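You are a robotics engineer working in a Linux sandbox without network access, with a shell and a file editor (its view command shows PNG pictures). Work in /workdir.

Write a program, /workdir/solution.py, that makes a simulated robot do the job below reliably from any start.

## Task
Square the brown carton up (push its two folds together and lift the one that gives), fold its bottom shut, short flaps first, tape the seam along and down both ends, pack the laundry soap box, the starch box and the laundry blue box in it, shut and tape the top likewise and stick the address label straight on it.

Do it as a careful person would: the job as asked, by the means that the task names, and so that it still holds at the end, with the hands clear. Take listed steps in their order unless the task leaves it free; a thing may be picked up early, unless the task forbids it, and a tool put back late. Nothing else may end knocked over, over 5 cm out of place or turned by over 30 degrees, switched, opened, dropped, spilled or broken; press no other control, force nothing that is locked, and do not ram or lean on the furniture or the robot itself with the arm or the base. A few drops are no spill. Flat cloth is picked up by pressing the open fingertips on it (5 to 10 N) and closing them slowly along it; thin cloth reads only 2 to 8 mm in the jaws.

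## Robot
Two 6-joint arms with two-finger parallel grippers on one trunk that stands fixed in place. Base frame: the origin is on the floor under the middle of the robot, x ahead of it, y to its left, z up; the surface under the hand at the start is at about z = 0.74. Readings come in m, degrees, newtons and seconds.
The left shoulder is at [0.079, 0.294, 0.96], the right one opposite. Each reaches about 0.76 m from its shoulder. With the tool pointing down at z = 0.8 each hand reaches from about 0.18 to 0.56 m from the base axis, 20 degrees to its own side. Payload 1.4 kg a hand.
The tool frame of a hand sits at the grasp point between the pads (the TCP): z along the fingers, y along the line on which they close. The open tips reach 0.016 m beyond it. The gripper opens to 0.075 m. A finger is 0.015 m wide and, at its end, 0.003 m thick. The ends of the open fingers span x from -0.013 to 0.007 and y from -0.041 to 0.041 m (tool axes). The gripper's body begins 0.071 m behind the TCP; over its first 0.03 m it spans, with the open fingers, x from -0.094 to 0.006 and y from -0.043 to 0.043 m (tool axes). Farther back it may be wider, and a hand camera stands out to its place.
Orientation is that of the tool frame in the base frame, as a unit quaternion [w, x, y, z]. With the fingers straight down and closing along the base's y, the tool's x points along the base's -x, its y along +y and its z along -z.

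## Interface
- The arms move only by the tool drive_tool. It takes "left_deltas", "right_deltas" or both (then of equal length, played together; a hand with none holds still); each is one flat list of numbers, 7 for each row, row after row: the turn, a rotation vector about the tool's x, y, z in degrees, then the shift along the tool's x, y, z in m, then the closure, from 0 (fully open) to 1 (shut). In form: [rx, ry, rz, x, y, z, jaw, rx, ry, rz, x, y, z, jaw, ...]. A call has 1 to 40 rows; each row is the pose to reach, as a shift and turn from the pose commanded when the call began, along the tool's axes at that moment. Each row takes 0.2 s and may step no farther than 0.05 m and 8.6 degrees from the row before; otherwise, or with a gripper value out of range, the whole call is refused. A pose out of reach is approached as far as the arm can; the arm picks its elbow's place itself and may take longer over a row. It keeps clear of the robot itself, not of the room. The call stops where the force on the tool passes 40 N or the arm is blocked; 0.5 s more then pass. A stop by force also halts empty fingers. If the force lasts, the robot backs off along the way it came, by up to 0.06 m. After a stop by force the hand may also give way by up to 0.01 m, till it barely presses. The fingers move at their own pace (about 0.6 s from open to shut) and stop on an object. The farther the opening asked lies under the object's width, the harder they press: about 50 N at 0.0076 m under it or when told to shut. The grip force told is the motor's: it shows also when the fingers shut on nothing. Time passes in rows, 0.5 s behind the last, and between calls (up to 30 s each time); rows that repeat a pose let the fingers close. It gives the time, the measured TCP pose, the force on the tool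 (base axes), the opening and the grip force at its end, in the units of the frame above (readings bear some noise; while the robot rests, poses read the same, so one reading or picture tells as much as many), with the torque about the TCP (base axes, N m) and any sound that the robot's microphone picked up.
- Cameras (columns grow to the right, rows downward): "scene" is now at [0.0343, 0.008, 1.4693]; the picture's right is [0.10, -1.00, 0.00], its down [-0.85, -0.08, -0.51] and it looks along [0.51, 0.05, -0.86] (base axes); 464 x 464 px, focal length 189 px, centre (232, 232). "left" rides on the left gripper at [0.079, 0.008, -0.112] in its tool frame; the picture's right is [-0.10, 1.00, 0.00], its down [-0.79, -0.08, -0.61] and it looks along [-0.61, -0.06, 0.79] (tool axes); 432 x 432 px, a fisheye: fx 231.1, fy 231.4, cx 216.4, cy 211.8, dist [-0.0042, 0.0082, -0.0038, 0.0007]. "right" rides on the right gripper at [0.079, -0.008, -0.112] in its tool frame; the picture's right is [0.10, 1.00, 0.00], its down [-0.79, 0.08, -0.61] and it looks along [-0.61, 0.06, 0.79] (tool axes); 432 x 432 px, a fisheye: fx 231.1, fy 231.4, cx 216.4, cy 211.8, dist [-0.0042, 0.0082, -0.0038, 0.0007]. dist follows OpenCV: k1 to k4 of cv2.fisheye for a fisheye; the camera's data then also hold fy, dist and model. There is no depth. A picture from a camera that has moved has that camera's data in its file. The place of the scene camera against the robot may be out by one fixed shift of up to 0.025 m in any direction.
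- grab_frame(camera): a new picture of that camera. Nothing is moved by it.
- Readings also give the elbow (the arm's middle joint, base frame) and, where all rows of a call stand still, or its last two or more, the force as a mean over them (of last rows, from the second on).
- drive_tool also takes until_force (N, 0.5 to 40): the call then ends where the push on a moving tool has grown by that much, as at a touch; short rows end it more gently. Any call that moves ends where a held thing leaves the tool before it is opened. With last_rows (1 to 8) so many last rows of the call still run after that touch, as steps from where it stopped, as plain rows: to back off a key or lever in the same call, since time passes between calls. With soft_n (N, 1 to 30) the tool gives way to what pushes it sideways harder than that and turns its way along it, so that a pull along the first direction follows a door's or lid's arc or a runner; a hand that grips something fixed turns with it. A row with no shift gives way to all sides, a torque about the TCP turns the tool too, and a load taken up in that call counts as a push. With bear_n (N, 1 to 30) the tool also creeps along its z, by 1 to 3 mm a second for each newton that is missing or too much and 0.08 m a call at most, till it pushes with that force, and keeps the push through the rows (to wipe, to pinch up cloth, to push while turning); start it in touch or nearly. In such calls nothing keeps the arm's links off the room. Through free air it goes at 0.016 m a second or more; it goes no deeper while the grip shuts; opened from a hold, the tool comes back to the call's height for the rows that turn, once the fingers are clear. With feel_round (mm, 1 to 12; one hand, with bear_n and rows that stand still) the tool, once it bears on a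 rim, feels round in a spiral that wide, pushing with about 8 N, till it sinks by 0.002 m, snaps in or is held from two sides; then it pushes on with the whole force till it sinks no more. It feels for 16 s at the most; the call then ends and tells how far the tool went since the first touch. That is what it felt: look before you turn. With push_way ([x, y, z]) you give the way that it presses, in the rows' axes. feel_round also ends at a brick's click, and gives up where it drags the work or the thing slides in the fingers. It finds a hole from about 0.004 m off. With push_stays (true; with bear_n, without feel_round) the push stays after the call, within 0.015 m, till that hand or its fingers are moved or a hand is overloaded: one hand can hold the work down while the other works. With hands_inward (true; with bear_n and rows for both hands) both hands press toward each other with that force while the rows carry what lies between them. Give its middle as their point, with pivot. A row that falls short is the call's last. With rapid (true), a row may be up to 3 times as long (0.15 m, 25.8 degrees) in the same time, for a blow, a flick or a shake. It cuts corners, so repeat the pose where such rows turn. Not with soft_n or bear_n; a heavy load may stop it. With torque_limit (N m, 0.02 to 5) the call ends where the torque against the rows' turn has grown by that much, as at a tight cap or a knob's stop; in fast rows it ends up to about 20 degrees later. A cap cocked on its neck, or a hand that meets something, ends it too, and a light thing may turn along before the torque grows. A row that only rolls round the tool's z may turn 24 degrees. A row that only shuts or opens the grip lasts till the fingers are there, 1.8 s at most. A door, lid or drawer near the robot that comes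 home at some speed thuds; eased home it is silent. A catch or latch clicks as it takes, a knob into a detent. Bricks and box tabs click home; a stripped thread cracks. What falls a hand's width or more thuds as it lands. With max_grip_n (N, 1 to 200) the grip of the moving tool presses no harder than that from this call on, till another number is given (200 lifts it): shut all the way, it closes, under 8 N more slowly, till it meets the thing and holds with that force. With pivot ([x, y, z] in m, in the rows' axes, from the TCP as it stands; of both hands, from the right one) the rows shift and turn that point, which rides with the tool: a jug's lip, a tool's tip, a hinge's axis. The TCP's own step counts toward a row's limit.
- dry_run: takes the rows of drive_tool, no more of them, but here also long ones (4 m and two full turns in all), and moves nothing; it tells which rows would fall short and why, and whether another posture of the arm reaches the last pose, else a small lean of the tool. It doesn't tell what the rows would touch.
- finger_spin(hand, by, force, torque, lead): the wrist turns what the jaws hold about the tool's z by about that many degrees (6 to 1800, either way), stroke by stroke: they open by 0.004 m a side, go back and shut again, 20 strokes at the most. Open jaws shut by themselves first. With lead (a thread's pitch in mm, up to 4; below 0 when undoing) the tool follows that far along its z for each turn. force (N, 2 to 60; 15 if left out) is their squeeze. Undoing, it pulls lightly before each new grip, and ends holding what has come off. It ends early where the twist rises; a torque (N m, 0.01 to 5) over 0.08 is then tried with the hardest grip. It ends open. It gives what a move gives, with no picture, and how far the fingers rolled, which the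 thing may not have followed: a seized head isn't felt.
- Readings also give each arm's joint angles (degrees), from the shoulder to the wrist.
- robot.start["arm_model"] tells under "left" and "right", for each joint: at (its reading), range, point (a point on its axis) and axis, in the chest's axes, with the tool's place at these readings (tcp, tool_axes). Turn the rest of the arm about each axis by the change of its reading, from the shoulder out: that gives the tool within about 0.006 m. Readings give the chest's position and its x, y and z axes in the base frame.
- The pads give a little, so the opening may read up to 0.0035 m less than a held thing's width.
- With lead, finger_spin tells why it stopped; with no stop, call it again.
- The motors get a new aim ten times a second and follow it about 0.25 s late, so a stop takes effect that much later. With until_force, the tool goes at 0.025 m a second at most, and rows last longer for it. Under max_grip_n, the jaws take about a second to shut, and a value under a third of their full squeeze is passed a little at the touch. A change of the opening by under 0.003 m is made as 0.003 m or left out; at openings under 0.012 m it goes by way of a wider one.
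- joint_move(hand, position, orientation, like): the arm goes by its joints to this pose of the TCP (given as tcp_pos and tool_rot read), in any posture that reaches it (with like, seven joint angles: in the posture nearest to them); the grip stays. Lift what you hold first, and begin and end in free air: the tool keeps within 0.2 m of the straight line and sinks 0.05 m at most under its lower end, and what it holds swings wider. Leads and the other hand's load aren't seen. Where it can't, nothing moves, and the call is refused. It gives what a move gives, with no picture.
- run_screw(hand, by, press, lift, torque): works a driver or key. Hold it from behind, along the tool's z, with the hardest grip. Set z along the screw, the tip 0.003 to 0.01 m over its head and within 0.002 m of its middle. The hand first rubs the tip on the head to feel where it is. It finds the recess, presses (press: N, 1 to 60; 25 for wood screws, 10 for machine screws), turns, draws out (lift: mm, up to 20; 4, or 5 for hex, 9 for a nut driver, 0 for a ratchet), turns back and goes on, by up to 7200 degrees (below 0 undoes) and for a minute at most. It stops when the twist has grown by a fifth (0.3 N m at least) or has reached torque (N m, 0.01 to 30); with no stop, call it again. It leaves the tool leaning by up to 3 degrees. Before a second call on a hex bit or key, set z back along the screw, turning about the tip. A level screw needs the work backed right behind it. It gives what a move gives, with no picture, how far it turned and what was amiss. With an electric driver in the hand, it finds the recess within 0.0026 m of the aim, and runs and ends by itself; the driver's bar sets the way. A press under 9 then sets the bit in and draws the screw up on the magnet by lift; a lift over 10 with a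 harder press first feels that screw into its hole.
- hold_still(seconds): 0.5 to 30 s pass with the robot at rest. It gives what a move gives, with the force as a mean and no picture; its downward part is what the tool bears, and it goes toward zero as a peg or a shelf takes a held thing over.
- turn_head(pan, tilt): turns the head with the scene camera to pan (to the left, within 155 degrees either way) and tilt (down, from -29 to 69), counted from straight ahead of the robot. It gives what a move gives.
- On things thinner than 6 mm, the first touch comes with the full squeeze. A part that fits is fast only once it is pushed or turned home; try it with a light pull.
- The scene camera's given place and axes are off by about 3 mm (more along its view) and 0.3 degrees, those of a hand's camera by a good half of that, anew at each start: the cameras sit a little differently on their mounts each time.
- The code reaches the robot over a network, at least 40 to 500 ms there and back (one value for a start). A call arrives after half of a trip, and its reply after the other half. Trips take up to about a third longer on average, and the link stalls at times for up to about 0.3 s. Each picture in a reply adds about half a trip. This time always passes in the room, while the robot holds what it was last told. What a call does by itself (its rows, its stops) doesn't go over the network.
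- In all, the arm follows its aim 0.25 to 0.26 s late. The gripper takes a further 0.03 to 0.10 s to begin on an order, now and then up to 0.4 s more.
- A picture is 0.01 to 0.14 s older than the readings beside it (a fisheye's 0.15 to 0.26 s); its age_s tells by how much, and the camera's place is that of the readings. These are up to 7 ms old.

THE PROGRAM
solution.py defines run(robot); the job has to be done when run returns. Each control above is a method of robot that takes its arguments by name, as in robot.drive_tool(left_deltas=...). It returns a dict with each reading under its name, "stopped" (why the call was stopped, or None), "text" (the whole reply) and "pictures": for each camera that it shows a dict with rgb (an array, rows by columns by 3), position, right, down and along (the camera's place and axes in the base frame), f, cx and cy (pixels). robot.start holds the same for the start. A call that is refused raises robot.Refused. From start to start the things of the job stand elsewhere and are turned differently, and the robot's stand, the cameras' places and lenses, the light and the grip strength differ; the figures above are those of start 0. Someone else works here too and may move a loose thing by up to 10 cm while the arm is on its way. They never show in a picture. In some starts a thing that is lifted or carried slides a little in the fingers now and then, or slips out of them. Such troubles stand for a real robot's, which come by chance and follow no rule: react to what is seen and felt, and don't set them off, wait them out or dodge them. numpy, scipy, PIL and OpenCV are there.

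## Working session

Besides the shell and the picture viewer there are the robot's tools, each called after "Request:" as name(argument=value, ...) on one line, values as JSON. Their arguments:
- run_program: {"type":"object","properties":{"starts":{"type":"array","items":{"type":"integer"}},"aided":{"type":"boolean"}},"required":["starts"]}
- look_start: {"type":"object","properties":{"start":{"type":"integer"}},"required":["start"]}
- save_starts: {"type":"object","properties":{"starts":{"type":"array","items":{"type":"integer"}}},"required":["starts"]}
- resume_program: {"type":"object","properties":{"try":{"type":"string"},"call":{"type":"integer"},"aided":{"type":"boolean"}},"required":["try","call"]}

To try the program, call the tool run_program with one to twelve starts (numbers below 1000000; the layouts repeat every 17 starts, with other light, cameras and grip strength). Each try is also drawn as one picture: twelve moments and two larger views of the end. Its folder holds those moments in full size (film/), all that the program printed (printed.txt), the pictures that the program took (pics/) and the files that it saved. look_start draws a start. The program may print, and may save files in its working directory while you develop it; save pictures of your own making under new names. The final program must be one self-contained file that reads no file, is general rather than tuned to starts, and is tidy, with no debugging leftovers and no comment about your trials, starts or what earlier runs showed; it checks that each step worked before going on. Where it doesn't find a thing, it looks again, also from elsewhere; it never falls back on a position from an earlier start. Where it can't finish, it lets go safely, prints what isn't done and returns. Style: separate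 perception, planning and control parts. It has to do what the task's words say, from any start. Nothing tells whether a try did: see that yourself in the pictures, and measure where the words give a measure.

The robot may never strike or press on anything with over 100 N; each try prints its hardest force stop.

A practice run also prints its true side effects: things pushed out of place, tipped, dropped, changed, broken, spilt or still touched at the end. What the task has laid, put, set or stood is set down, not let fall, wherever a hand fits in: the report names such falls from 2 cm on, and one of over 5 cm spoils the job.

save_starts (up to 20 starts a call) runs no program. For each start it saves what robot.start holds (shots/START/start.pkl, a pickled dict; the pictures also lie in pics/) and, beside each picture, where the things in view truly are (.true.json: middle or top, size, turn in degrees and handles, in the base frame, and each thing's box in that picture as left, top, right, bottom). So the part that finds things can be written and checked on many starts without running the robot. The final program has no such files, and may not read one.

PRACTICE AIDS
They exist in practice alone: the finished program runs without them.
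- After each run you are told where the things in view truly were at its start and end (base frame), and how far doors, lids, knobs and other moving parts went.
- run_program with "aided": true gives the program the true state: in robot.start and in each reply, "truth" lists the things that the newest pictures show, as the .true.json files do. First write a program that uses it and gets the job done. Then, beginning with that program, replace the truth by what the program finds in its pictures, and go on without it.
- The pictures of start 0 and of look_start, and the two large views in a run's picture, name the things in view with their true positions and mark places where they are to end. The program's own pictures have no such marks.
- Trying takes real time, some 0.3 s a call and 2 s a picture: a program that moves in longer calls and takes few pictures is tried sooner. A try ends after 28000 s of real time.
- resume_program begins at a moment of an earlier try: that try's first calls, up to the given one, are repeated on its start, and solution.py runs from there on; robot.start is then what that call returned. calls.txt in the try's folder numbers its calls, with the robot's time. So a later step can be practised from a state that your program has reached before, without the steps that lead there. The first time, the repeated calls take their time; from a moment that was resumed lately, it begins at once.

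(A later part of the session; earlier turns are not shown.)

```bash
cd /workdir; cat src/10_geometry.py src/12_things.py src/15_view.py
```

```text
import cv2
import numpy as np
from scipy.optimize import least_squares
from scipy.spatial.distance import cdist
from scipy.spatial.transform import Rotation


# ============================================================================
# Geometry
# ============================================================================

X, Y, Z = np.eye(3)


def vec(*values):
    return np.array(values, float)


def unit(v):
    v = np.asarray(v, float)
    return v / np.linalg.norm(v)


def rot(axis, degrees):
    return Rotation.from_rotvec(unit(axis) * np.radians(degrees)).as_matrix()


def rotvec(R):
    """Rotation vector of R, in degrees."""
    return np.degrees(Rotation.from_matrix(R).as_rotvec())


def from_rotvec(degrees):
    return Rotation.from_rotvec(np.radians(degrees)).as_matrix()


def frame(z, x):
    """Axes with z as given and x as near to the given one as can be."""
    z = unit(z)
    x = unit(np.asarray(x, float) - z * np.dot(x, z))
    return np.column_stack([x, np.cross(z, x), z])


def heading(degrees):
    return vec(np.cos(np.radians(degrees)), np.sin(np.radians(degrees)), 0.0)


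def yaw_of(v):
    return float(np.degrees(np.arctan2(v[1], v[0])))


def wrap(degrees, period=360.0):
    return (degrees + period / 2) % period - period / 2


class Pose:
    """A place p and axes R; `a * b` chains poses and `a(points)` carries points."""

    def __init__(self, p=(0, 0, 0), R=None):
        self.p = np.array(p, float)
        self.R = np.eye(3) if R is None else np.array(R, float)

    def __mul__(self, other):
        return Pose(self.p + self.R @ other.p, self.R @ other.R)

    def __call__(self, points):
        return np.asarray(points, float) @ self.R.T + self.p

    def inv(self):
        return Pose(-self.R.T @ self.p, self.R.T)

    def shifted(self, d):
        return Pose(self.p + d, self.R)

    def turned(self, R, about=None):
        about = self.p if about is None else about
        return Pose(about + R @ (self.p - about), R @ self.R)

    def toward(self, other, t):
        turn = from_rotvec(t * rotvec(self.R.T @ other.R))
        return Pose(self.p + t * (other.p - self.p), self.R @ turn)

    def gap(self, other):
        """Distance in metres and in degrees."""
        return np.linalg.norm(self.p - other.p), np.linalg.norm(rotvec(self.R.T @ other.R))

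    def quaternion(self):
        return [float(v) for v in np.roll(Rotation.from_matrix(self.R).as_quat(), 1)]

    @staticmethod
    def from_quaternion(p, q):
        return Pose(p, Rotation.from_quat(np.roll(q, -1)).as_matrix())


DOWN = frame(-Z, -X)


# ============================================================================
# Arm model
# ============================================================================

HANDS = ("left", "right")
SIDE = {"left": 1.0, "right": -1.0}
UPPER_ARM, FOREARM, FOREARM_CRANK, WRIST_LINK = 0.264, 0.2523, 13.76, 0.074
TCP_FROM_WRIST = vec(0.044, 0.0, 0.1663)
JOINT_LOW = vec(-148, -88, 2, -88, 2, -118)
JOINT_HIGH = vec(173, 118, 175, 88, 178, 118)


def arm_base(hand):
    return vec(0.06, 0.3 * SIDE[hand], 0.96)


def solve_arm(hand, pose):
    """Joint angles for a tool pose and their least distance from a limit (below 0: out of reach)."""
    wrist = pose.p - pose.R @ TCP_FROM_WRIST - arm_base(hand)
    azimuth = yaw_of(wrist)
    out = heading(azimuth)
    across = np.cross(Z, out)
    z = pose.R[:, 2]
    swing = np.degrees(np.arcsin(np.clip(z @ across, -1, 1)))
    pitch = np.arctan2(z @ out, z[2]) % (2 * np.pi)
    if pitch > 1.75 * np.pi:
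        pitch -= 2 * np.pi
    r = wrist @ out - 0.02 - WRIST_LINK * np.sin(pitch)
    h = wrist[2] - WRIST_LINK * np.cos(pitch)
    span = np.hypot(r, h)
    cosine = (span ** 2 - UPPER_ARM ** 2 - FOREARM ** 2) / (2 * UPPER_ARM * FOREARM)
    bend = np.arccos(np.clip(cosine, -1, 1))
    shoulder = np.degrees(np.arctan2(r, h) - np.arctan2(FOREARM * np.sin(bend), UPPER_ARM + FOREARM * np.cos(bend)))
    elbow = np.degrees(bend) + FOREARM_CRANK
    x_rest = np.cos(pitch) * out - np.sin(pitch) * Z
    roll = np.degrees(np.arctan2(np.cross(x_rest, pose.R[:, 0]) @ z, x_rest @ pose.R[:, 0]))
    side = SIDE[hand]
    joints = vec(-side * azimuth, shoulder, elbow, np.degrees(pitch) - shoulder - elbow, 90 + side * swing, -side * roll)
    stretch = 1000 * (UPPER_ARM + FOREARM - 0.004 - span)
    return joints, float(min(np.min(joints - JOINT_LOW), np.min(JOINT_HIGH - joints), stretch))


def arm_links(hand, joints):
    """Shoulder, elbow, wrist pitch joint and wrist centre, and the tool's pose."""
    side = SIDE[hand]
    out = heading(-side * joints[0])
    across = np.cross(Z, out)

    def lean(degrees):
        return np.sin(np.radians(degrees)) * out + np.cos(np.radians(degrees)) * Z

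    shoulder = arm_base(hand) + 0.02 * out
    elbow = shoulder + UPPER_ARM * lean(joints[1])
    knuckle = elbow + FOREARM * lean(joints[1] + joints[2] - FOREARM_CRANK)
    pitch = joints[1] + joints[2] + joints[3]
    wrist = knuckle + WRIST_LINK * lean(pitch)
    swing = np.radians(side * (joints[4] - 90))
    z = np.cos(swing) * lean(pitch) + np.sin(swing) * across
    R = rot(z, -side * joints[5]) @ frame(z, lean(pitch + 90))
    return np.array([shoulder, elbow, knuckle, wrist]), Pose(wrist + R @ TCP_FROM_WRIST, R)


def reach_margin(hand, *poses):
    return min(solve_arm(hand, pose)[1] for pose in poses)


def arm_jacobian(hand, joints):
    """Tool velocity and spin (6 x 6, base axes) for each joint's turning, per radian."""
    side = SIDE[hand]
    (shoulder, elbow, knuckle, wrist), tool = arm_links(hand, joints)
    across = np.cross(Z, heading(-side * joints[0]))
    axes = np.array([-side * Z, across, across, across, side * np.cross(unit(wrist - knuckle), across), -side * tool.R[:, 2]])
    points = np.array([arm_base(hand), shoulder, elbow, knuckle, wrist, wrist])
    return np.vstack([np.cross(axes, tool.p - points).T, axes.T])


JOINT_STIFFNESS = vec(4.2, 4.2, 4.2, 0.24, 0.24, 0.2)   # N m per degree


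def pressing(hand, pose, force, at=None):
    """The pose to command so that the soft arm stands at `pose` and exerts `force` at the point `at`."""
    joints = solve_arm(hand, pose)[0]
    lever = 0.016 * pose.R[:, 2] if at is None else at - pose.p
    torques = arm_jacobian(hand, joints).T @ np.r_[force, np.cross(lever, force)]
    return arm_links(hand, joints + torques / JOINT_STIFFNESS)[1]


class ArmError:
    """How a hand truly stands against its reading: shifts of the arm's base, its joints and the tool."""

    SPREAD = vec(*[0.012, 0.005, 0.005], *[0.8] * 3, *[0.7, 0.8, 0.8, 2.2, 1.5, 1.8], *[0.002] * 3, *[0.5] * 3)

    def __init__(self, hand, values=None):
        self.hand = hand
        self.values = np.zeros(len(self.SPREAD)) if values is None else values

    def true(self, read):
        base_shift, base_turn, joint_shift, tool_shift, tool_turn = np.split(self.values, [3, 6, 12, 15])
        joints = solve_arm(self.hand, read)[0]
        bent = arm_links(self.hand, joints + joint_shift)[1] * arm_links(self.hand, joints)[1].inv() * read
        tool = bent * Pose(tool_shift, from_rotvec(tool_turn))
        return tool.turned(from_rotvec(base_turn), arm_base(self.hand)).shifted(base_shift)

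    def read(self, true):
        read = true
        for _ in range(3):
            read = read * self.true(read).inv() * true
        return read


# ============================================================================
# Shapes of the things
# ============================================================================

TABLE_Z = 0.74


class Block:
    """An oblong with its middle and axes at `pose`."""

    def __init__(self, pose, size):
        self.pose = pose
        self.half = np.asarray(size, float) / 2

    def distance(self, points):
        q = np.abs((points - self.pose.p) @ self.pose.R) - self.half
        return np.linalg.norm(np.maximum(q, 0), axis=-1) + np.minimum(q.max(axis=-1), 0)


LENGTH, WIDTH, HEIGHT = 0.200, 0.140, 0.096   # between the creases
CARD, FLAP = 0.004, 0.072
BOTTOM, TOP = -1, 1
LEFT, BACK, RIGHT, FRONT = range(4)
SHORT_WALLS, LONG_WALLS = (LEFT, RIGHT), (BACK, FRONT)


class Carton:
    """The carton's frame has x to its left wall, y to its back wall and z to its top.

    `square` is the angle by which it is opened (90: square); a flap's angle is 90 when it is shut.
    """

    def __init__(self, pose, square=90.0):
        self.pose = pose
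        self.square = square
        self.flaps = {(end, wall): 0.0 for end in (BOTTOM, TOP) for wall in range(4)}

    def wall(self, wall):
        """A wall's middle, with x along it, y to the inside and z to the carton's top; and its length."""
        long_side, short_side = LENGTH * X, WIDTH * heading(180 - self.square)
        along = (short_side, -long_side, -short_side, long_side)[wall]
        middle = (long_side, short_side, -long_side, -short_side)[wall] / 2
        R = frame(Z, along)
        return self.pose * Pose(middle - CARD / 2 * R[:, 1], R), np.linalg.norm(along)

    def hinge(self, end, wall):
        """A flap's hinge, with x along it, y to the inside and z the way that the open flap stands."""
        pose, _ = self.wall(wall)
        rise = HEIGHT / 2 - (CARD if wall in SHORT_WALLS else 0)
        return pose * Pose(end * rise * Z, np.diag([end, 1, end]))

    def flap(self, end, wall):
        pose = self.hinge(end, wall) * Pose(R=rot(X, -self.flaps[end, wall])) * Pose(FLAP / 2 * Z)
        return Block(pose, (self.wall(wall)[1] - 0.006, CARD, FLAP))

    def blocks(self):
        walls = [Block(pose, (length, CARD, HEIGHT - 2 * CARD * (wall in SHORT_WALLS)))
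                 for wall in range(4) for pose, length in [self.wall(wall)]]
        return walls + [self.flap(*key) for key in self.flaps]


# ============================================================================
# Cameras
# ============================================================================

class View:
    """A picture with its camera: projects points and casts rays in the base frame."""

    def __init__(self, picture):
        self.rgb = np.asarray(picture["rgb"], np.uint8)
        axes = np.column_stack([picture["right"], picture["down"], picture["along"]])
        self.pose = Pose(picture["position"], Rotation.from_matrix(axes).as_matrix())
        self.focal = vec(picture["f"], picture.get("fy", picture["f"]))
        self.centre = vec(picture["cx"], picture["cy"]) - 0.5
        self.dist = np.asarray(picture["dist"], float) if picture.get("model") == "fisheye" else None

    def _bent(self, angle):
        return angle * (1 + sum(k * angle ** (2 * i + 2) for i, k in enumerate(self.dist)))

    def project(self, points):
        q = (np.asarray(points, float) - self.pose.p) @ self.pose.R
        if self.dist is None:
            return q[..., :2] / np.maximum(q[..., 2:], 1e-3) * self.focal + self.centre
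        radius = np.maximum(np.linalg.norm(q[..., :2], axis=-1, keepdims=True), 1e-9)
        return q[..., :2] / radius * self._bent(np.arctan2(radius, q[..., 2:])) * self.focal + self.centre

    def rays(self, pixels):
        q = (np.asarray(pixels, float) - self.centre) / self.focal
        radius = np.maximum(np.linalg.norm(q, axis=-1, keepdims=True), 1e-9)
        if self.dist is None:
            angle = np.arctan(radius)
        else:
            angle = radius
            for _ in range(4):
                angle = angle + radius - self._bent(angle)
        return np.concatenate([q / radius * np.sin(angle), np.cos(angle)], axis=-1) @ self.pose.R.T

    def on_plane(self, pixels, point, normal=Z):
        rays = self.rays(pixels)
        return self.pose.p + rays * (np.dot(point - self.pose.p, normal) / (rays @ normal))[..., None]

    def on_level(self, pixels, z):
        return self.on_plane(pixels, z * Z)
```

```bash
cd /workdir; cat src/20_control.py src/30_planning.py src/dev.py
```

```text
# ============================================================================
# Control
# ============================================================================

ROW_TIME, MAX_ROWS = 0.2, 40
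FULL_OPENING = 0.075
OPEN, SHUT = 0.0, 1.0


class StepFailed(Exception):
    pass


def jaw_for(opening):
    return float(np.clip(1 - opening / FULL_OPENING, 0, 1))


class Arms:
    """Moves the hands through poses of the base frame and keeps the newest readings."""

    def __init__(self, robot):
        self.robot = robot
        self.reading = robot.start
        self.error = {hand: ArmError(hand) for hand in HANDS}
        self.aim = {hand: self.read_pose(hand) for hand in HANDS}
        self.jaw = {hand: SHUT if self.reading[hand + "_grip_force"] > 5 else jaw_for(self.opening(hand)) for hand in HANDS}

    def read_pose(self, hand):
        return Pose.from_quaternion(self.reading[hand + "_tcp_pos"], self.reading[hand + "_tool_rot"])

    def pose(self, hand):
        """Where the hand stands."""
        return self.error[hand].true(self.read_pose(hand))

    def goal(self, hand):
        """Where the hand was last sent."""
        return self.error[hand].true(self.aim[hand])

    def rest(self, hand):
        """In free air: counts further moves from where the hand has come to rest."""
        self.aim[hand] = self.read_pose(hand)

    def force(self, hand):
        return np.array(self.reading[hand + "_force"])

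    def opening(self, hand):
        return self.reading[hand + "_opening"]

    def joints(self, hand):
        return np.delete(self.reading[hand + "_joint angles"], 2)

    def play(self, rows, **options):
        """Plays rows {hand: [(pose, jaw), ...]}; returns why it was stopped, or None."""
        count = len(next(iter(rows.values())))
        for first in range(0, count, MAX_ROWS):
            deltas = {}
            for hand, steps in rows.items():
                back = self.aim[hand].inv()
                flat = []
                for pose, jaw in steps[first:first + MAX_ROWS]:
                    step = back * pose
                    flat += [*rotvec(step.R), *step.p, jaw]
                deltas[hand + "_deltas"] = [round(float(v), 5) for v in flat]
            self.reading = self.robot.drive_tool(**deltas, **options)
            stopped = self.reading["stopped"] or ("out of reach" if "out of reach" in self.reading["text"] else None)
            for hand, steps in rows.items():
                self.aim[hand], self.jaw[hand] = steps[first:first + MAX_ROWS][-1]
                if stopped or "bear_n" in options or "soft_n" in options:
                    self.aim[hand] = self.read_pose(hand)
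            if stopped:
                return stopped
        return None

    def follow(self, paths, speed=0.15, spin=40.0, **options):
        """Moves hands together along {hand: [pose or (pose, jaw), ...]}, in straight pieces."""
        rows = {hand: [] for hand in paths}
        at = {hand: (self.aim[hand], self.jaw[hand]) for hand in paths}
        for stops in zip(*paths.values()):
            goals = {hand: stop if isinstance(stop, tuple) else (stop, at[hand][1]) for hand, stop in zip(paths, stops)}
            goals = {hand: (self.error[hand].read(pose), jaw) for hand, (pose, jaw) in goals.items()}
            gaps = np.array([at[hand][0].gap(goals[hand][0]) for hand in paths]).max(axis=0)
            count = max(1, int(np.ceil(max(gaps[0] / speed, gaps[1] / spin) / ROW_TIME - 1e-6)))
            for hand in paths:
                (a, jaw_a), (b, jaw_b) = at[hand], goals[hand]
                rows[hand] += [(a.toward(b, t), jaw_a + t * (jaw_b - jaw_a)) for t in np.arange(1, count + 1) / count]
            at = goals
        return self.play(rows, **options)

    def move(self, hand, *stops, **options):
        return self.follow({hand: list(stops)}, **options)

    def shift(self, hand, d, **options):
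        return self.move(hand, self.goal(hand).shifted(d), **options)

    def grip(self, hand, jaw, **options):
        return self.play({hand: [(self.aim[hand], jaw)]}, **options)

    def balls(self, hand):
        return arm_balls(hand, solve_arm(hand, self.pose(hand))[0], hand_balls(self.opening(hand)))

    def travel(self, hand, pose, blocks, jaw=None, load=None, speed=0.22):
        """Takes a hand to a pose through free air, clear of the blocks and of the other arm."""
        jaw = self.jaw[hand] if jaw is None else jaw
        on_tool = np.vstack([hand_balls(self.opening(hand)), hand_balls(FULL_OPENING * (1 - jaw)) if load is None else load])
        other = self.balls(HANDS[hand == "left"])
        (start, _), (goal, margin) = solve_arm(hand, self.goal(hand)), solve_arm(hand, pose)
        way = margin > 0 and find_way(start, goal, lambda joints: clearance(arm_balls(hand, joints, on_tool), blocks, other))
        if not way:
            raise StepFailed(f"the {hand} hand finds no clear way")
        postures = np.vstack([joint_line(a, b, 2.0)[1:] for a, b in zip(way, way[1:])])
        poses = [self.goal(hand)] + [arm_links(hand, joints)[1] for joints in postures]
        steps = np.array([a.gap(b) for a, b in zip(poses, poses[1:])])
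        elapsed = np.r_[0, np.cumsum(np.maximum(steps[:, 0] / speed, steps[:, 1] / 38.0))]
        progress = np.linspace(0, 1, 2 + int(elapsed[-1] / ROW_TIME))[1:]
        places = np.interp(progress * elapsed[-1], elapsed, np.arange(len(poses)))
        rows = [poses[min(int(at), len(poses) - 2)].toward(poses[min(int(at) + 1, len(poses) - 1)], at - min(int(at), len(poses) - 2)) for at in places]
        rows = [(self.error[hand].read(row), self.jaw[hand] + t * (jaw - self.jaw[hand])) for row, t in zip(rows, progress)]
        if self.play({hand: rows}):
            raise StepFailed(f"the {hand} hand was stopped on its way")

    def wait(self, seconds):
        self.reading = self.robot.hold_still(seconds=seconds)

    def look(self, camera):
        return View(self.robot.grab_frame(camera=camera)["pictures"][camera])


# ============================================================================
# Planning
# ============================================================================

def hand_balls(opening):
    """Balls (x, y, z, radius in tool axes) that cover a hand; those of the fingertips come first."""
    balls = []
    for z, back, thickness in ((0.0145, -0.007, 0.003), (0.002, -0.018, 0.006), (-0.011, -0.03, 0.009), (-0.024, -0.043, 0.013),
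                               (-0.037, -0.057, 0.017), (-0.049, -0.076, 0.021), (-0.061, -0.094, 0.024)):
        for x in np.linspace(0.008 - thickness / 2, back + thickness / 2, 2 + int(-back / 0.024)):
            balls += [(x, side * (opening + thickness) / 2, z, thickness / 2 + 0.001) for side in (-1, 1)]
    balls += [(x, y, -0.083, 0.014) for x in np.linspace(-0.082, -0.006, 4) for y in np.linspace(-0.032, 0.032, 4)]
    balls += [(-0.078, 0, -0.1, 0.018)] + [(-0.042, 0, z, 0.031) for z in np.linspace(-0.11, -0.19, 4)]
    balls += [(x, 0, -0.12, 0.010) for x in (0.0, 0.02, 0.04, 0.06)] + [(0.086, 0, -0.121, 0.024)]
    return np.array(balls)


def carried(pose, balls):
    return np.column_stack([pose(balls[:, :3]), balls[:, 3]])


def arm_balls(hand, joints, on_tool):
    """Balls that cover an arm, with the balls `on_tool` riding on its tool."""
    (shoulder, elbow, knuckle, wrist), tool = arm_links(hand, joints)
    across = np.cross(Z, heading(-SIDE[hand] * joints[0]))
    crank = elbow + 0.06 * rot(across, FOREARM_CRANK - 90) @ unit(knuckle - elbow)
    outward = np.cross(unit(wrist - knuckle), across)
    links = [np.linspace([*(shoulder + elbow) / 2, 0.05], [*elbow, 0.07], 3), np.linspace([*crank, 0.06], [*knuckle, 0.048], 7),
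             [[*wrist + 0.072 * outward, 0.055], [*wrist + 0.04 * outward, 0.045], [*(wrist + knuckle) / 2 + 0.04 * outward, 0.045]]]
    return np.vstack([carried(tool, on_tool), *links])


def clearance(balls, blocks=(), others=None):
    """Least gap between the balls and the blocks or other balls."""
    gaps = [np.min(block.distance(balls[:, :3]) - balls[:, 3]) for block in blocks]
    if others is not None:
        gaps.append(np.min(cdist(balls[:, :3], others[:, :3]) - balls[:, 3:] - others[:, 3]))
    return float(min(gaps, default=1.0))


def joint_line(a, b, step=4.0):
    return np.linspace(a, b, 2 + int(np.abs(b - a).max() / step))


def find_way(start, goal, gap_at, wanted=0.03):
    """Joint postures from start to goal that keep `wanted` clear, or as clear as the ends are."""
    ends = [(start, gap_at(start)), (goal, gap_at(goal))]

    def clear(a, b):
        line = joint_line(a, b)
        for joints in line[np.argsort(np.abs(np.linspace(-1, 1, len(line))))]:
            needed = min([wanted] + [gap - 0.003 + 0.001 * np.abs(joints - end).max() for end, gap in ends])
            if gap_at(joints) < needed:
                return False
        return True

    if clear(start, goal):
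        return [start, goal]
    random = np.random.default_rng(0)
    trees = [[[start]], [[goal]]]
    for attempt in range(400):
        own, other = trees[attempt % 2], trees[1 - attempt % 2]
        branch = own[random.integers(len(own))]
        toward = (other[0][0] - branch[-1]) * random.uniform(0, 0.6)
        via = branch[-1] + toward + random.normal(vec(0, -10, -8, 0, 0, 0), min(8 + attempt / 6, 30))
        via = np.clip(via, JOINT_LOW + 5, JOINT_HIGH - 5)
        if not clear(branch[-1], via):
            continue
        own.append(branch + [via])
        nearest = min(other, key=lambda way: np.abs(way[-1] - via).max())
        for rest in (other[0], nearest):
            if clear(via, rest[-1]):
                way = own[-1] + rest[::-1]
                return way[::-1] if attempt % 2 else way
    return None


# ---- development only ----
import pickle, time, os, sys, io, base64, zlib
np.set_printoptions(precision=4, suppress=True, linewidth=200)
class _P(pickle.Pickler):
    def persistent_id(self, o):
        if isinstance(o, Spy): return '@robot'
        if isinstance(o, type) and globals().get(o.__name__) is o and o.__module__ == Pose.__module__: return o.__name__
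def freeze(o):
    b = io.BytesIO(); _P(b, 2).dump(o); return zlib.compress(b.getvalue())
def thaw(b, robot=None):
    u = pickle.Unpickler(io.BytesIO(zlib.decompress(b))); u.persistent_load = lambda n: robot if n == '@robot' else globals()[n]
    return u.load()
class Spy:
    def __init__(self, robot):
        self.r = robot; self.start = robot.start; self.Refused = robot.Refused; self.n = BASE_CALL; self.arms = None; self.keep = {}
        self.truth = {}; self.note(robot.start); self.f = open('log.txt', 'w'); self.last = robot.start
        os.makedirs('k', exist_ok=True); os.makedirs('s', exist_ok=True)
    def note(self, rep):
        for t in rep.get('truth', []) or []: self.truth[t['name']] = t
        if rep.get('truth'): self.seen = {t['name']: t for t in rep['truth']}
    def attach(self):
        A = self.arms = Arms(self)
        if SAVED: A.aim, A.jaw, self.keep = thaw(base64.b64decode(SAVED), self)
        return A
    def dump(self):
        if self.arms: open(f's/{self.n}', 'wb').write(freeze((self.arms.aim, self.arms.jaw, self.keep)))
    def __getattr__(self, name):
        def call(**kw):
            self.dump()
            self.n += 1
            rep = getattr(self.r, name)(**kw)
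            self.note(rep)
            opts = {k: (len(v) // 7 if k.endswith('deltas') else v) for k, v in kw.items()}
            line = f"{self.n} {name} {opts} t={rep.get('time_s')} stop={rep.get('stopped')}"
            for h in HANDS:
                if h + '_tcp_pos' in rep and (h + '_deltas' in kw or kw.get('hand') == h or name == 'hold_still'):
                    line += f"\n     {h[0].upper()} p={rep[h+'_tcp_pos']} F={rep[h+'_force']} o={rep[h+'_opening']}"
            known = ('time_s', 'left_', 'right_', 'chest', 'head pan', 'left joints allow', 'right joints allow', 'taken')
            extra = [l for l in rep.get('text', '').split('\n') if not l.startswith(known)]
            if extra: line += '\n     !! ' + ' | '.join(extra)
            self.f.write(line + '\n'); self.f.flush()
            if name == 'grab_frame':
                c = kw['camera']
                pic = dict(rep['pictures'][c]); pic['truth'] = rep.get('truth'); pic['reading'] = {k: v for k, v in self.last.items() if k not in ('pictures', 'truth', 'text')}
                pickle.dump(pic, open(f'k/{self.n:03d}_{c}.pkl', 'wb'))
                cv2.imwrite(f'k/{self.n:03d}_{c}.png', np.asarray(pic['rgb'])[..., ::-1])
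            elif 'time_s' in rep: self.last = rep
            return rep
        return call
    def say(self, *a):
        s = ' '.join(str(x) for x in a); self.f.write('# ' + s + '\n'); self.f.flush()
    def angles(self):
        return ' '.join(f"{''.join(w[0] for w in n.split()[2:])}={t['now']:.0f}" for n, t in sorted(self.truth.items()) if 'now' in t)
    def fine(self):
        return ' '.join(f"{''.join(w[0] for w in n.split()[2:])}={t['now']:.1f}" for n, t in sorted(self.truth.items()) if 'now' in t)
    def where(self, name='brown carton'):
        t = self.truth.get(name, {}); return f"{t.get('centre')} yaw={t.get('yaw')} tilt={t.get('tilt')}"
def run(robot):
    S = Spy(robot); A = S.attach()
    try: main(S, A, S.keep)
    finally: S.dump()
```

```bash
cd /workdir; cat exp/common.py
```

```text
def cal0(A):
    A.error['left'].values=vec(0.0154, 0.0009, 0.0015, 0.8532, 0.297, -0.2147, 0.1644, -0.3613, 0.1609, 2.7239, 0.0795, -1.0374, -0.0002, -0.0006, 0.0009, 0.0169, -0.1254, 0.1074)
    A.error['right'].values=vec(-0.0036, 0.0001, 0.0029, 0.3732, 0.0603, -0.8316, -0.6367, 0.028, 0.1129, -0.7261, -1.6167, 3.1362, -0.0014, 0.0019, 0.0027, 0.2626, 0.1264, 0.1504)
def tube(S):
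    T=S.truth; l,r=vec(*T['brown carton left wall']['centre']),vec(*T['brown carton right wall']['centre'])
    return (l+r)/2, unit(l-r), vec(*T['brown carton back wall']['axis'])
def hold(h,c,u,phi,a,cam,d=0.104):
    f=unit(np.cross(u,Z)); s=SIDE[h]
    dd=np.cos(np.radians(phi))*f-np.sin(np.radians(phi))*Z
    z=np.cos(np.radians(a))*dd-s*np.sin(np.radians(a))*u
    R=frame(z,-cam*s*u)
    return Pose(c+s*(d+0.007)*u-0.016*z,R)
def turn(S,A,c0,u,h0,h1,c1=None,F=7,off=0*Z,par=None,opening=0.055):
    par=par or {'left':(58,-1,35),'right':(45,1,10)}
    c1=vec(*(c0 if c1 is None else c1)[:2],0.74+h1); jaw=jaw_for(opening)
    H=lambda h,c,phi,out=0: hold(h,c,u,phi+par[h][2],*par[h][:2],d=0.104+out)
    P=lambda h,c,phi: pressing(h,H(h,c,phi),-SIDE[h]*F*u)
    path=[]
    for t in np.linspace(0,1,10):
        a=np.radians(90*t); c=c0+(c1-c0)*t; c[2]=0.74+h0*np.cos(a)+h1*np.sin(a)+0.02
        path.append((c+rot(u,90*t)@off,90*t))
    path.append((c1+rot(u,90)@off,90))
    S.say('margins',[[int(reach_margin(h,P(h,*s))) for s in path] for h in HANDS])
    for h in HANDS: A.travel(h,H(h,c0+off,0,0.025),room(S)+[Block(Pose(c0,frame(Z,u)),(0.21,2*h1,2*h0))],jaw); A.rest(h)
    for h in HANDS: A.look(h)
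    A.follow({h:[H(h,c0+off,0),P(h,c0+off,0)] for h in HANDS},speed=0.04); S.say(S.angles(),tube(S))
    A.look('scene')
    A.follow({h:[P(h,*s) for s in path[:-1]] for h in HANDS},speed=0.08,spin=25); A.look('scene'); S.say(S.angles(),tube(S))
    A.follow({h:[P(h,*path[-1])] for h in HANDS},speed=0.04,spin=25); S.say(S.angles(),tube(S))
    A.follow({h:[H(h,*path[-1]),H(h,*path[-1],0.025),H(h,path[-1][0]+0.04*Z,70,0.05)] for h in HANDS},speed=0.08); A.look('scene'); S.say(S.angles(),tube(S))
def room(S,skip=()):
    B=[Block(Pose((0.6,0,0.64)),(0.7,2,0.2)),Block(Pose((0,0,1.0)),(0.1,0.1,1.2)),Block(Pose((0,0,0.7)),(0.33,0.8,0.32)),Block(Pose((0.72,-0.18,0.87)),(0.16,0.44,0.27))]
    for n,t in S.truth.items():
        if 'size' in t and 'centre' in t and 'carton' not in n and 'leaflet' not in n and n not in skip: B.append(Block(Pose(t['centre'],rot(Z,t['yaw'])),t['size']))
    return B
ROLLER=vec(0.141,-0.050,0)
GRIP=Pose((-0.05,-0.0235,-0.002),rot(Z,3)@rot(Y,-30)@DOWN)
def gun_pose(centre,lean,travel=Y):
    R=rot(np.cross(Z,travel),lean)@np.column_stack([-Z,-travel,np.cross(Z,travel)])
    return Pose(centre-R@ROLLER,R)*GRIP
def take_gun(S,A,K):
    t=S.truth['blue tape gun']; G=K['gun']=Pose(t['centre'],rot(Z,t['yaw']))*GRIP
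    A.travel('right',G.shifted(0.06*Z),room(S)+K['C'].blocks(),OPEN,speed=0.25); A.rest('right'); A.look('right'); A.move('right',G,speed=0.06); A.grip('right',SHUT); A.wait(0.5)
    A.shift('right',0.15*Z,speed=0.08); A.wait(0.5); A.look('right'); S.say(S.truth['blue tape gun'])
GUN_BALLS=np.array([[*GRIP.inv()(vec(x,y,0)),r] for x,y,r in ((0.141,-0.05,0.03),(0.09,-0.03,0.035),(0.033,0.009,0.062),(-0.05,-0.025,0.02),(-0.14,-0.028,0.02))])
def roller(A): return (A.pose('right')*GRIP.inv())(ROLLER)
def gunsay(S,A,tag=''):
    G=A.pose('right')*GRIP.inv(); t=S.truth['blue tape gun']
    S.say(tag,'roller',roller(A),'n',G.R[:,2],'centre',G.p,'true',t['centre'],t['yaw'],t['tilt'])
WN={'left':LEFT,'back':BACK,'right':RIGHT,'front':FRONT}
def carton_from(T,old=None):
    C=Carton(Pose(),90.0 if old is None else old.square)
    if old: C.flaps=dict(old.flaps)
    for n,t in T.items():
        w=n.split()
        if n.startswith('brown carton') and 'now' in t:
            if w[3]=='wall': C.square=180-t['now'] if w[2]=='back' else t['now']
            else: C.flaps[TOP if w[3]=='top' else BOTTOM,WN[w[2]]]=t['now']
    a,b=[],[]
    for n,t in T.items():
        w=n.split()
        if n=='brown carton': a.append(C.wall(FRONT)[0].p); b.append(t['centre'])
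        elif n.startswith('brown carton') and 'now' in t:
            if w[3]=='wall': a.append(C.wall(WN[w[2]])[0].p); b.append(t['centre'])
            else:
                k=(TOP if w[3]=='top' else BOTTOM,WN[w[2]]); a+=[C.flap(*k).pose.p,C.hinge(*k).p]; b+=[t['centre'],t['pivot']]
    a,b=np.array(a),np.array(b)
    if len(a)<4: return old
    R=Rotation.align_vectors(b-b.mean(0),a-a.mean(0))[0].as_matrix()
    C.pose=Pose(b.mean(0)-R@a.mean(0),R); C.res=np.abs(C.pose(a)-b).max(); return C
def see(S,A,K,tag='',cam='scene'):
    A.look(cam); C=K['C']=carton_from(S.seen,K.get('C'))
    S.say(tag,'c',C.pose.p,'x',C.pose.R[:,0].round(2),'z',C.pose.R[:,2].round(2),'sq',C.square,'B',[C.flaps[BOTTOM,w] for w in range(4)],'T',[C.flaps[TOP,w] for w in range(4)]); return C
def pinch(C,end,wall,bend,cam,skew=0,along=0,depth=0.03):
    F=C.hinge(end,wall)*Pose(R=rot(X,-bend))
    return F*Pose((along,0,FLAP-depth),rot(Y,skew)@frame(-Z,cam*X))
def corners(C):
    S=np.array([[x,y,z] for x in(-1,1) for y in(-1,1) for z in(-1,1)])
    return np.vstack([b.pose(S*b.half) for b in C.blocks()])
def placed(C,pose):
    D=Carton(pose,C.square); D.flaps=dict(C.flaps); return D
def standing(place,head,end):
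    return Pose(vec(*place[:2],TABLE_Z+(0.12 if end==BOTTOM else 0.05)),frame(end*Z,heading(head)))
def plan_turn(C,goal,end,wall,hand):
    up=rot(np.cross(end*C.pose.R[:,2],Z),90); axis=np.cross(end*C.pose.R[:,2],Z)
    local=C.pose.inv()(corners(C)); best=None
    for flip in (0,180):
      yaw=wrap(yaw_of(goal.R[:,0])+flip-yaw_of(up@C.pose.R[:,0]))
      if abs(yaw)>125: continue
      for start in (0.0,0.3,0.6):
        way=[]
        for t in np.linspace(0,1,11):
            R=rot(Z,yaw*np.clip((t-start)/(1-start),0,1))@rot(axis,90*min(t/0.8,1))@C.pose.R
            p=C.pose.p+t*(goal.p-C.pose.p); p[2]=TABLE_Z-(local@R.T)[:,2].min()+0.015*min(1,t*5); way.append(placed(C,Pose(p,R)))
        way.append(placed(C,Pose(goal.p,R)))
        for cam in (1,-1):
          for skew in (-20,-10,0,10,20):
            for b1 in ((-25,-10,0),(-35,-10,0),(-35,0,0),(-35,-10,-12)):
              P=[pinch(D,end,wall,b,cam,skew) for D,b in zip(way,np.interp(np.linspace(0,1,12),[0,0.5,1],b1))]
              m=reach_margin(hand,P[0]*Pose(-0.05*Z),*P)
              if best is None or m>best[0]: best=(m,P,(flip,int(yaw),start,cam,skew,b1),way[-1])
    return best
def fold_pose(C,end,wall,angle,R,rho=0.048,off=0,along=0,opening=0):
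    F=C.hinge(end,wall)*Pose(R=rot(X,-angle)); n=-F.R[:,1]
    tips=vec([0.007,0,0.016],[-0.013,0,0.016])@R.T
    w=np.exp(-(tips@n)/0.002); w/=w.sum()
    return Pose(F(vec(along,-CARD/2-off,rho))-w@tips,R)
def take_flap(S,A,h,C,end,wall,P):
    F=C.flap(end,wall).pose; tip=P(0.016*Z); along=F.inv()(tip)[0]
    at=lambda d: Pose(F(vec(along,0,FLAP/2-d))-0.016*P.R[:,2],P.R)
    S.say('take',[int(reach_margin(h,p)) for p in (at(-0.015),at(0.04),P)])
    A.travel(h,at(-0.015),room(S)+C.blocks(),OPEN); A.rest(h); A.move(h,at(0.04),speed=0.08); A.move(h,(P,jaw_for(0.02)),speed=0.04); A.grip(h,SHUT)
    if A.opening(h)<0.0015: raise StepFailed('no flap')
def aiming(head,down,cam):
    z=np.cos(np.radians(down))*heading(head)-np.sin(np.radians(down))*Z
    return frame(z,cam*heading(head+90))

SHUT_BALLS=hand_balls(0)
def tilted(head,fore,side,cam):
    return frame(np.tan(np.radians(fore))*heading(head)+np.tan(np.radians(side))*heading(head+90)-Z,heading(head+180+cam))
def level(head,fore,cam=0):
    return rot(heading(head+90),-fore)@frame(-Z,heading(head+180+cam))
FINGERS=np.array([[x,s*t,z] for s in (-1,1) for x,t,z in ((0.007,0.003,0.015),(-0.006,0.003,0.015),(0.008,0.014,-0.034),(-0.053,0.014,-0.034))])
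def crease_moment(wall,angle): return (0.55 if wall in SHORT_WALLS else 0.8)*np.radians(0.384*angle+4.7)
def others(C,end,wall): return [b for b,k in zip(C.blocks(),[0]*4+list(C.flaps)) if k!=(end,wall) and not (k and k[1] in SHORT_WALLS and C.flaps[k]>50)]
def judge(h,P,B,balls):
    m=reach_margin(h,*P)
    return (m,-1) if m<5 else (m,clearance(np.vstack([carried(p,balls) for p in P]),B))
def brief(S): return ' '.join(x for x in S.angles().split() if S.end+'f' in x or 'lw' in x)+' '+S.where()[:22]
def straddle_pose(C,end,wall,cam,skew,along,u,depth):
    return C.hinge(end,wall)*Pose((along,u,-depth),rot(Y,skew)@frame(-Z,cam*X))*Pose(-0.015*Z)
def plan_straddle(C,end,wall,blocks,hands=HANDS):
    B=blocks+[C.flap(end,w) for w in LONG_WALLS]; out=[]
    for h in hands:
      for cam in (1,-1):
        for skew in (-30,-20,-10,0,10,20,30):
          for along in (-0.04,-0.03,-0.02,-0.01,0,0.01,0.02,0.03,0.04):
            m,g=judge(h,[straddle_pose(C,end,wall,cam,skew,along,0.018,d) for d in (-0.065,0,0.036)],B,hand_balls(0.064))
            out.append((round(min(g,0.02)+min(m,15)/1500-abs(along)/10,4),h,int(m),round(g,3),(cam,skew,along)))
    return sorted(out,key=lambda o:-o[0])
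def overbend(S,A,K,end,wall,hands=HANDS):
    S.end='bt'[end==TOP]
    C=K['C']; r=plan_straddle(C,end,wall,room(S),hands)[0]; S.say(r); h=r[1]
    Q=lambda u,d: straddle_pose(C,end,wall,*r[-1],u,d)
    A.travel(h,Q(0.018,-0.065),room(S)+C.blocks(),jaw_for(0.064)); A.rest(h)
    A.move(h,Q(0.018,-0.03),pressing(h,Q(0.018,0),-7*Z),pressing(h,Q(0.02,0.018),-8*Z),speed=0.05); S.say('in',brief(S))
    A.move(h,(pressing(h,Q(0.014,0.036),-8*Z),jaw_for(0.044)),speed=0.04); S.say('deep',brief(S))
    A.move(h,(pressing(h,Q(0.007,0.036),-6*Z),jaw_for(0.028)),speed=0.02,max_grip_n=25); A.wait(2); S.say('squeezed',brief(S))
    A.move(h,(Q(0.018,0.01),jaw_for(0.06)),Q(0.018,-0.065),speed=0.08,max_grip_n=200); A.rest(h); return see(S,A,K)
def relocate(S,A,K,end,place,head,h='right'):
    C=K['C']; goal=placed(C,C.pose.turned(rot(Z,wrap(head-yaw_of(C.pose.R[:,0]),180))).shifted(vec(*place,C.pose.p[2])-C.pose.p))
    m,w,cam,skew=max((reach_margin(h,*[pinch(D,end,w,C.flaps[end,w],cam,skew).shifted(z*Z) for D in (C,goal) for z in (0,0.045)])-abs(skew)/3,w,cam,skew) for w in LONG_WALLS for cam in (1,-1) for skew in (-20,0,20))
    S.say('relocate',m,w,cam,skew); take_flap(S,A,h,C,end,w,pinch(C,end,w,C.flaps[end,w],cam,skew))
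    A.move(h,pinch(goal,end,w,C.flaps[end,w],cam,skew),speed=0.08,spin=30); A.grip(h,jaw_for(0.03)); A.move(h,A.goal(h)*Pose(-0.06*Z)); return see(S,A,K)
def plan_hold(C,end,wall,hand,blocks,others):
    B=blocks+[b for b,k in zip(C.blocks(),[0]*4+list(C.flaps)) if k!=(end,wall)]; out=[]
    for cam in (1,-1):
      for skew in (-45,-30,-15,0,15,30,45):
        for along in ((-0.03,0,0.03) if wall in SHORT_WALLS else (-0.06,0,0.06)):
          for bend in (0,-10,-20):
            P=pinch(C,end,wall,C.flaps[end,wall]+bend,cam,skew,along,0.02)
            sol=[solve_arm(hand,p) for p in (P,P*Pose(-0.05*Z))]; m=min(s[1] for s in sol)
            if m<5: continue
            b=arm_balls(hand,sol[0][0],hand_balls(0.004)); g=clearance(arm_balls(hand,sol[0][0],hand_balls(0.05)),B); o=clearance(b,(),others)
            out.append((round(min(g,0.015)+min(m,15)/1000+min(o,0.03)+bend/4000,4),(cam,skew,along,bend),int(m),round(g,3),round(o,3),P))
    return sorted(out,key=lambda o:-o[0])
CAMERA_AT=vec(0.079,0,-0.112)
def viewpoint(h,target,az,el,dist,blocks,others=None):
    best=None
    for da in (0,15,-15,30,-30):
      for de in (0,12,-12):
        for dd in (0,0.06):
          for roll in (0,40,-40,80,-80):
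            sight=-(np.cos(np.radians(el+de))*heading(az+da)+np.sin(np.radians(el+de))*Z)
            R=frame(sight,-Z+0.01*heading(az))@rot(Z,180+roll)@rot(Y,12)
            P=Pose(target-(dist+dd)*sight-R@CAMERA_AT,R); j,m=solve_arm(h,P)
            for Pq in (P,):
              if m<6: continue
              g=clearance(arm_balls(h,j,hand_balls(0.075)),blocks,others)
              s=min(g,0.03)*1000+min(m,12)-abs(da)/4-abs(de)/3-dd*80-abs(roll)/40
              if best is None or s>best[0]: best=(s,P,(da,de,dd,roll,int(m),round(g,3)))
    return best

TIP=vec(-0.008,0,0.016); BACKLINE=unit([-0.045,0,-0.05])
def stroke_pose(C,end,wall,a,side,along,lap=0.024,flat=40,cam=0):
    H=C.hinge(end,wall); tilt=np.interp(a,[0,50,70,80,100,122],[27,flat-3,flat,flat-2,28,20])
    R=rot(H.R[:,1],side)@level(yaw_of(H.R[:,1]),-tilt,cam); F=H*Pose(R=rot(X,-a))
    if a<=90-(48-tilt): at=F(vec(along,-CARD/2,FLAP)); return Pose(at-R@(TIP+lap*BACKLINE),R),at
    at=F(vec(along,-CARD/2,FLAP-lap)); return Pose(at-R@TIP,R),at
def plan_stroke(C,end,wall,blocks,last,hands=HANDS,flat=40):
    out=[]; B=blocks+others(C,end,wall)
    for h in hands:
      for cam in (0,15,-15,30,-30):
        for side in (-24,-16,-8,0,8,16,24):
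          for along in (-0.02,-0.01,0,0.01,0.02):
            m,g=judge(h,[stroke_pose(C,end,wall,a,side,along,flat=flat,cam=cam)[0] for a in (0,50,75,last)],B,SHUT_BALLS[8:])
            out.append((round(min(g,0.02)+min(m,15)/1500-abs(along)/10-abs(cam)/10000,4),h,int(m),round(g,3),dict(side=side,along=along,flat=flat,cam=cam)))
            if m<0: break
    return sorted(out,key=lambda o:-o[0])
def stroke(S,A,K,end,wall,steps=((0,10,20,30,41,52),(62,72),(80,90),(100,112),(124,)),hands=HANDS,err=0*Z,flat=40):
    S.end='bt'[end==TOP]
    C=K['C']; r=plan_stroke(C,end,wall,room(S),steps[-1][-1],hands,flat)[0]; S.say(r); h=r[1]; H=C.hinge(end,wall)
    def P(a):
        Q,at=stroke_pose(C,end,wall,a,**r[-1]); F=1.0+crease_moment(wall,max(a,12))/max(H.inv()(at)[1],0.017)
        return pressing(h,Q,-F*Z,at).shifted(err)
    A.travel(h,stroke_pose(C,end,wall,0,**r[-1])[0].shifted(0.025*Z+err),room(S)+C.blocks(),SHUT); A.rest(h)
    for angs in steps:
        if A.move(h,*[P(a) for a in angs],speed=0.06,spin=20): raise StepFailed('stop')
        D=carton_from(S.truth,C); S.say(angs[-1],brief(S),'tip',D.hinge(end,wall).inv()(A.pose(h)(TIP)).round(3),A.force(h))
    A.move(h,*[stroke_pose(C,end,wall,a,**r[-1])[0].shifted(dz*Z) for a,dz in ((90,0.005),(60,0.02),(50,0.06))],speed=0.1); A.rest(h); return see(S,A,K)
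def long_pose(C,end,wall,a,fore,lean,along=0,rho=0.055,off=0):
    H=C.hinge(end,wall); F=H*Pose(R=rot(X,-a)); away=H.R[:,0]*np.sign(H.R[0,0])
    R=frame(np.tan(np.radians(lean))*H.R[:,1]+np.tan(np.radians(fore))*away-Z,-away)
    at=F(vec(0,-CARD/2-0.002-off,rho))+along*away
    return Pose(at-R@vec(-0.002,0,0.015),R),at,F.R[:,1]
def close_long(S,A,K,end,steps=((0,8),(16,),(24,),(32,),(45,),(60,75),(90,)),extra=0):
    C=K['C']; W=dict(zip(HANDS,sorted(LONG_WALLS,key=lambda w:-C.wall(w)[0].p[1]))); par={}
    for h in HANDS:
        par[h]=max(((min(reach_margin(h,*[long_pose(C,end,W[h],a,f,l,off=o)[0] for a,o in ((0,0.02),(45,0),(90,0))]),20)-abs(f)/5-abs(l-35)/4,f,l) for f in (-10,0,10,20,30) for l in (30,35,45)))
    S.say(par)
    def P(h,a):
        Q,at,n=long_pose(C,end,W[h],a,*par[h][1:]); return pressing(h,Q,n*(crease_moment(W[h],a)/0.055+extra),at)
    for h in HANDS: A.travel(h,long_pose(C,end,W[h],0,*par[h][1:],off=0.02)[0],room(S)+C.blocks(),SHUT); A.rest(h)
    for angs in steps:
        stop=A.follow({h:[P(h,a) for a in angs] for h in HANDS},speed=0.05)
        S.say(angs[-1],brief(S),A.force('left'),A.force('right'))
        if stop: raise StepFailed(stop)
    see(S,A,K)
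    A.follow({h:[long_pose(C,end,W[h],a,*par[h][1:],off=o)[0] for a,o in ((75,0),(55,0.005),(45,0.04))] for h in HANDS},speed=0.08)
    return see(S,A,K)
def settle(A,h,P,tol=0.001):
    for _ in range(4):
        off=P.p-A.pose(h).p
        if np.linalg.norm(off)<tol: break
        A.move(h,A.goal(h).shifted(off),speed=0.05)
    return off
def press_pose(C,end,wall,z,inset=0.036,lean=10):
    H=C.hinge(end,wall); R=frame(np.tan(np.radians(lean))*H.R[:,1]-Z,-H.R[:,1])
    return Pose(H(vec(0,inset,z))-R@vec(-0.003,0,0.016),R)
def push_long(S,A,K,h,end,wall,steps,down=2,rho=0.06):
    C=K['C']
    _,f,l=max(((min(reach_margin(h,*[long_pose(C,end,wall,a,f,l,off=o)[0] for a,o in ((0,0.02),(45,0),(90,0))]),20)-abs(f)/5-abs(l-40)/4,f,l) for f in (-10,0,10,20,30) for l in (30,40,50)))
    S.say('push',h,_,f,l)
    def P(a):
        Q,at,n=long_pose(C,end,wall,a,f,l,rho=np.interp(a,[50,90],[rho,0.054])); return pressing(h,Q,n*(crease_moment(wall,a)/rho)-down*Z*min(1,a/15),at)
    A.travel(h,long_pose(C,end,wall,0,f,l,rho=rho,off=0.02)[0],room(S)+C.blocks(),SHUT); A.rest(h); yield
    for angs in steps:
        stop=A.move(h,*[P(a) for a in angs],speed=0.05)
        S.say(angs[-1],brief(S),A.force('left'),A.force('right'))
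        if stop: raise StepFailed(stop)
def end_pinch(C,end,wall,a,skew,cam=-1,rho=0.05,inset=0.022,toward=heading(130)):
    H=C.hinge(end,wall); s=np.sign(H.R[:,0]@toward); F=H*Pose(R=rot(X,-a))
    z=-np.sin(np.radians(skew))*s*X-np.cos(np.radians(skew))*Z
    R=frame(z,cam*(Z-s*X))
    return F*Pose(vec(s*(0.097-inset),0,rho)-0.012*z,R)

def shut_long(S,A,K,end):
    C=K['C']; first,second=sorted(LONG_WALLS,key=lambda w:-C.wall(w)[0].p@heading(40)); h='right'
    E=lambda a,D=C: end_pinch(D,end,first,a,75,inset=0.03); a0=C.flaps[end,first]
    A.travel('left',E(a0)*Pose(-0.05*Z),room(S)+C.blocks(),jaw_for(0.04)); A.rest('left'); A.look('left')
    A.move('left',E(a0),speed=0.05); settle(A,'left',E(a0)); A.grip('left',SHUT); C=see(S,A,K)
    Q=lambda z: press_pose(C,end,second,z,lean=15,inset=0.04)
    A.travel(h,Q(0.045),room(S)+C.blocks(),OPEN); settle(A,h,Q(0.045)); A.look(h)
    off=A.goal(h).p-Q(0.045).p
    A.move(h,pressing(h,Q(0.02),-2*Z).shifted(off),pressing(h,Q(0),-8*Z).shifted(off),speed=0.03); S.say('held',brief(S),A.pose(h).p-Q(0).p,A.force(h))
    G=A.goal('left'); H=C.hinge(end,first); F=lambda a: G.turned(rot(H.R[:,0],a0-a),H.p)
    for angs in ((15,30),(45,),(60,),(70,)):
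        A.move('left',*[F(a) for a in angs],spin=25); S.say(angs[-1],brief(S),A.force('left'),A.opening('left'))
    see(S,A,K)
    A.move(h,Q(0.02),Q(0.08),speed=0.08); A.rest(h); see(S,A,K)
    for _ in push_long(S,A,K,'right',end,second,((0,10,20),(32,45),(60,75),(88,))): pass
    see(S,A,K)
    A.move(h,A.goal(h).shifted(0.04*Z-0.02*C.hinge(end,second).R[:,1]),A.goal(h).shifted(0.08*Z-0.07*C.hinge(end,second).R[:,1]),speed=0.08); see(S,A,K)
    A.move('left',F(55),F(40),spin=25); A.grip('left',jaw_for(0.02)); A.move('left',A.goal('left')*Pose(-0.05*Z),speed=0.08); see(S,A,K)
def gun_view(S,A,target,az,el,dist=0.17):
    v=viewpoint('left',target,az,el,dist,room(S,['blue tape gun'])+S.keep['C'].blocks(),np.vstack([A.balls('right'),carried(A.pose('right'),GUN_BALLS)]))
    A.travel('left',v[1],room(S,['blue tape gun'])+S.keep['C'].blocks()+[Block(Pose(b[:3]),[1.6*b[3]]*3) for b in carried(A.pose('right'),GUN_BALLS)],OPEN); A.wait(0.5); return A.look('left')

def fold_by_end(S,A,K,end,wall,last=82,down=4,goal=None):
    C=K['C']; a0=C.flaps[end,wall]; h='left'; EP=lambda D,a,k: end_pinch(D,end,wall,a,k,rho=0.056,inset=0.024)
    m,skew=max((min(reach_margin(h,EP(C,a0,k)*Pose(-0.05*Z),*[EP(C,a,k) for a in (a0,45,last)],*([EP(goal,42,k),EP(goal,42,k)*Pose(-0.04*Z)] if goal else [])),20)-abs(k-75)/5,k) for k in (60,68,75,83,90)); S.say('end pinch',m,skew)
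    E=EP(C,a0,skew)
    A.travel(h,E*Pose(-0.05*Z),room(S)+C.blocks(),jaw_for(0.04)); A.rest(h)
    A.move(h,E,speed=0.05); settle(A,h,E); A.grip(h,SHUT)
    G=A.goal(h); H=C.hinge(end,wall); F=lambda a: G.turned(rot(H.R[:,0],a0-a),H.p)
    P=lambda a: pressing(h,F(a),-(0.5+down*a/70)*Z,H.p+0.07*H.R[:,0]*np.sign(H.R[:,0]@(G.p-H.p)))
    for angs in ((a0+10,max(a0+15,45),60),(75,),(last,)):
        A.move(h,*[P(a) for a in angs],spin=25); S.say(angs[-1],brief(S),A.force(h))
    A.wait(2)
    A.move(h,P(60),F(42),spin=25); S.say('back',brief(S))
    if goal:
        A.move(h,*[C.pose.toward(goal.pose,t)*C.pose.inv()*F(42) for t in np.linspace(0,1,6)[1:]],speed=0.08,spin=25); S.say('moved',brief(S))
    A.grip(h,jaw_for(0.02)); A.move(h,A.goal(h)*Pose(-0.04*Z),speed=0.08); return see(S,A,K)
def seam(C,end):
    """frame on the shut lid: x from the near end to the far end, z up"""
    x=C.pose.R[:,0]*np.sign(C.pose.R[:,0]@heading(-30))
    return Pose(C.pose(end*(HEIGHT/2+CARD/2)*Z),frame(Z,x))
def pincer(C,end,a,along,fore,rho=0.058,up=0):
    F=seam(C,end); R=frame(np.tan(np.radians(fore))*F.R[:,0]-Z,-F.R[:,0]); t=np.radians(a)
    at=F(vec(along,0,rho*np.cos(t)+0.002*np.sin(t)-0.002+up))
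    return Pose(at-R@vec(0.002 if fore>10 else -0.003,0,0.016),R),at,min(2*(0.072-rho*np.sin(t)+0.002*np.cos(t)),0.075)
def hold_seam(S,A,K,end,along=-0.055):
    C=K['C']; h='left'; a0=np.mean([C.flaps[end,w] for w in LONG_WALLS])
    m,fore=max((min(reach_margin(h,pincer(C,end,a0,along,f,up=0.03)[0],pincer(C,end,90,along,f)[0]),15)-abs(f-15)/5,f) for f in range(0,60,5)); S.say('hold',m,fore)
    Q=pincer(C,end,a0,along,fore,up=0.025)[0]
    A.travel(h,Q,room(S)+C.blocks(),OPEN); settle(A,h,Q); A.look(h); off=A.goal(h).p-Q.p
    def P(a):
        Q,at,o=pincer(C,end,a,along,fore); return pressing(h,Q,-24*Z*np.clip((a-a0)/(90-a0),0,1),at).shifted(off),jaw_for(o)
    for angs in ((a0,50),(60,75),(90,)):
        A.move(h,*[P(a) for a in angs],speed=0.04); S.say(angs[-1],brief(S),A.force(h),A.opening(h))
    return see(S,A,K)

def gun_true(S,A):
    t=S.truth['blue tape gun']; G=A.pose('right')*GRIP.inv(); return (vec(*t['centre'])-G.p).round(3)
class Roll:
    def __init__(s,S,A,F,off=None):
        s.S,s.A,s.F=S,A,F; s.fix=0*Z if off is None else F.R.T@off
    def Q(s,x,z,L): return gun_pose(s.F(vec(x,0,z)),L,-s.F.R[:,0])
    def P(s,x,z,L,fx,fz): return pressing('right',s.Q(x,z,L),s.F.R@vec(fx,0,fz+5),s.F(vec(x,0,z))).shifted(s.F.R@s.fix)
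    def go(s,*steps,speed=0.04):
        for x,z,L,fx,fz in steps:
            stop=s.A.move('right',s.P(x,z,L,fx,fz),speed=speed,spin=20)
            at=s.F.inv()(roller(s.A)); s.fix=s.fix+0.6*(vec(x,0,z)-at)*[fx==0,1,fz==0]
            G=s.F.R.T@(s.A.pose('right')*GRIP.inv()).R
            s.S.say((x,z,L,fx,fz),at.round(3),'L',int(np.degrees(np.arcsin(G[0,0]))),'axis',G[::2,2].round(2),(s.F.R.T@s.A.force('right')).round(),s.A.opening('right'),brief(s.S))
            if stop: raise StepFailed(stop)
```

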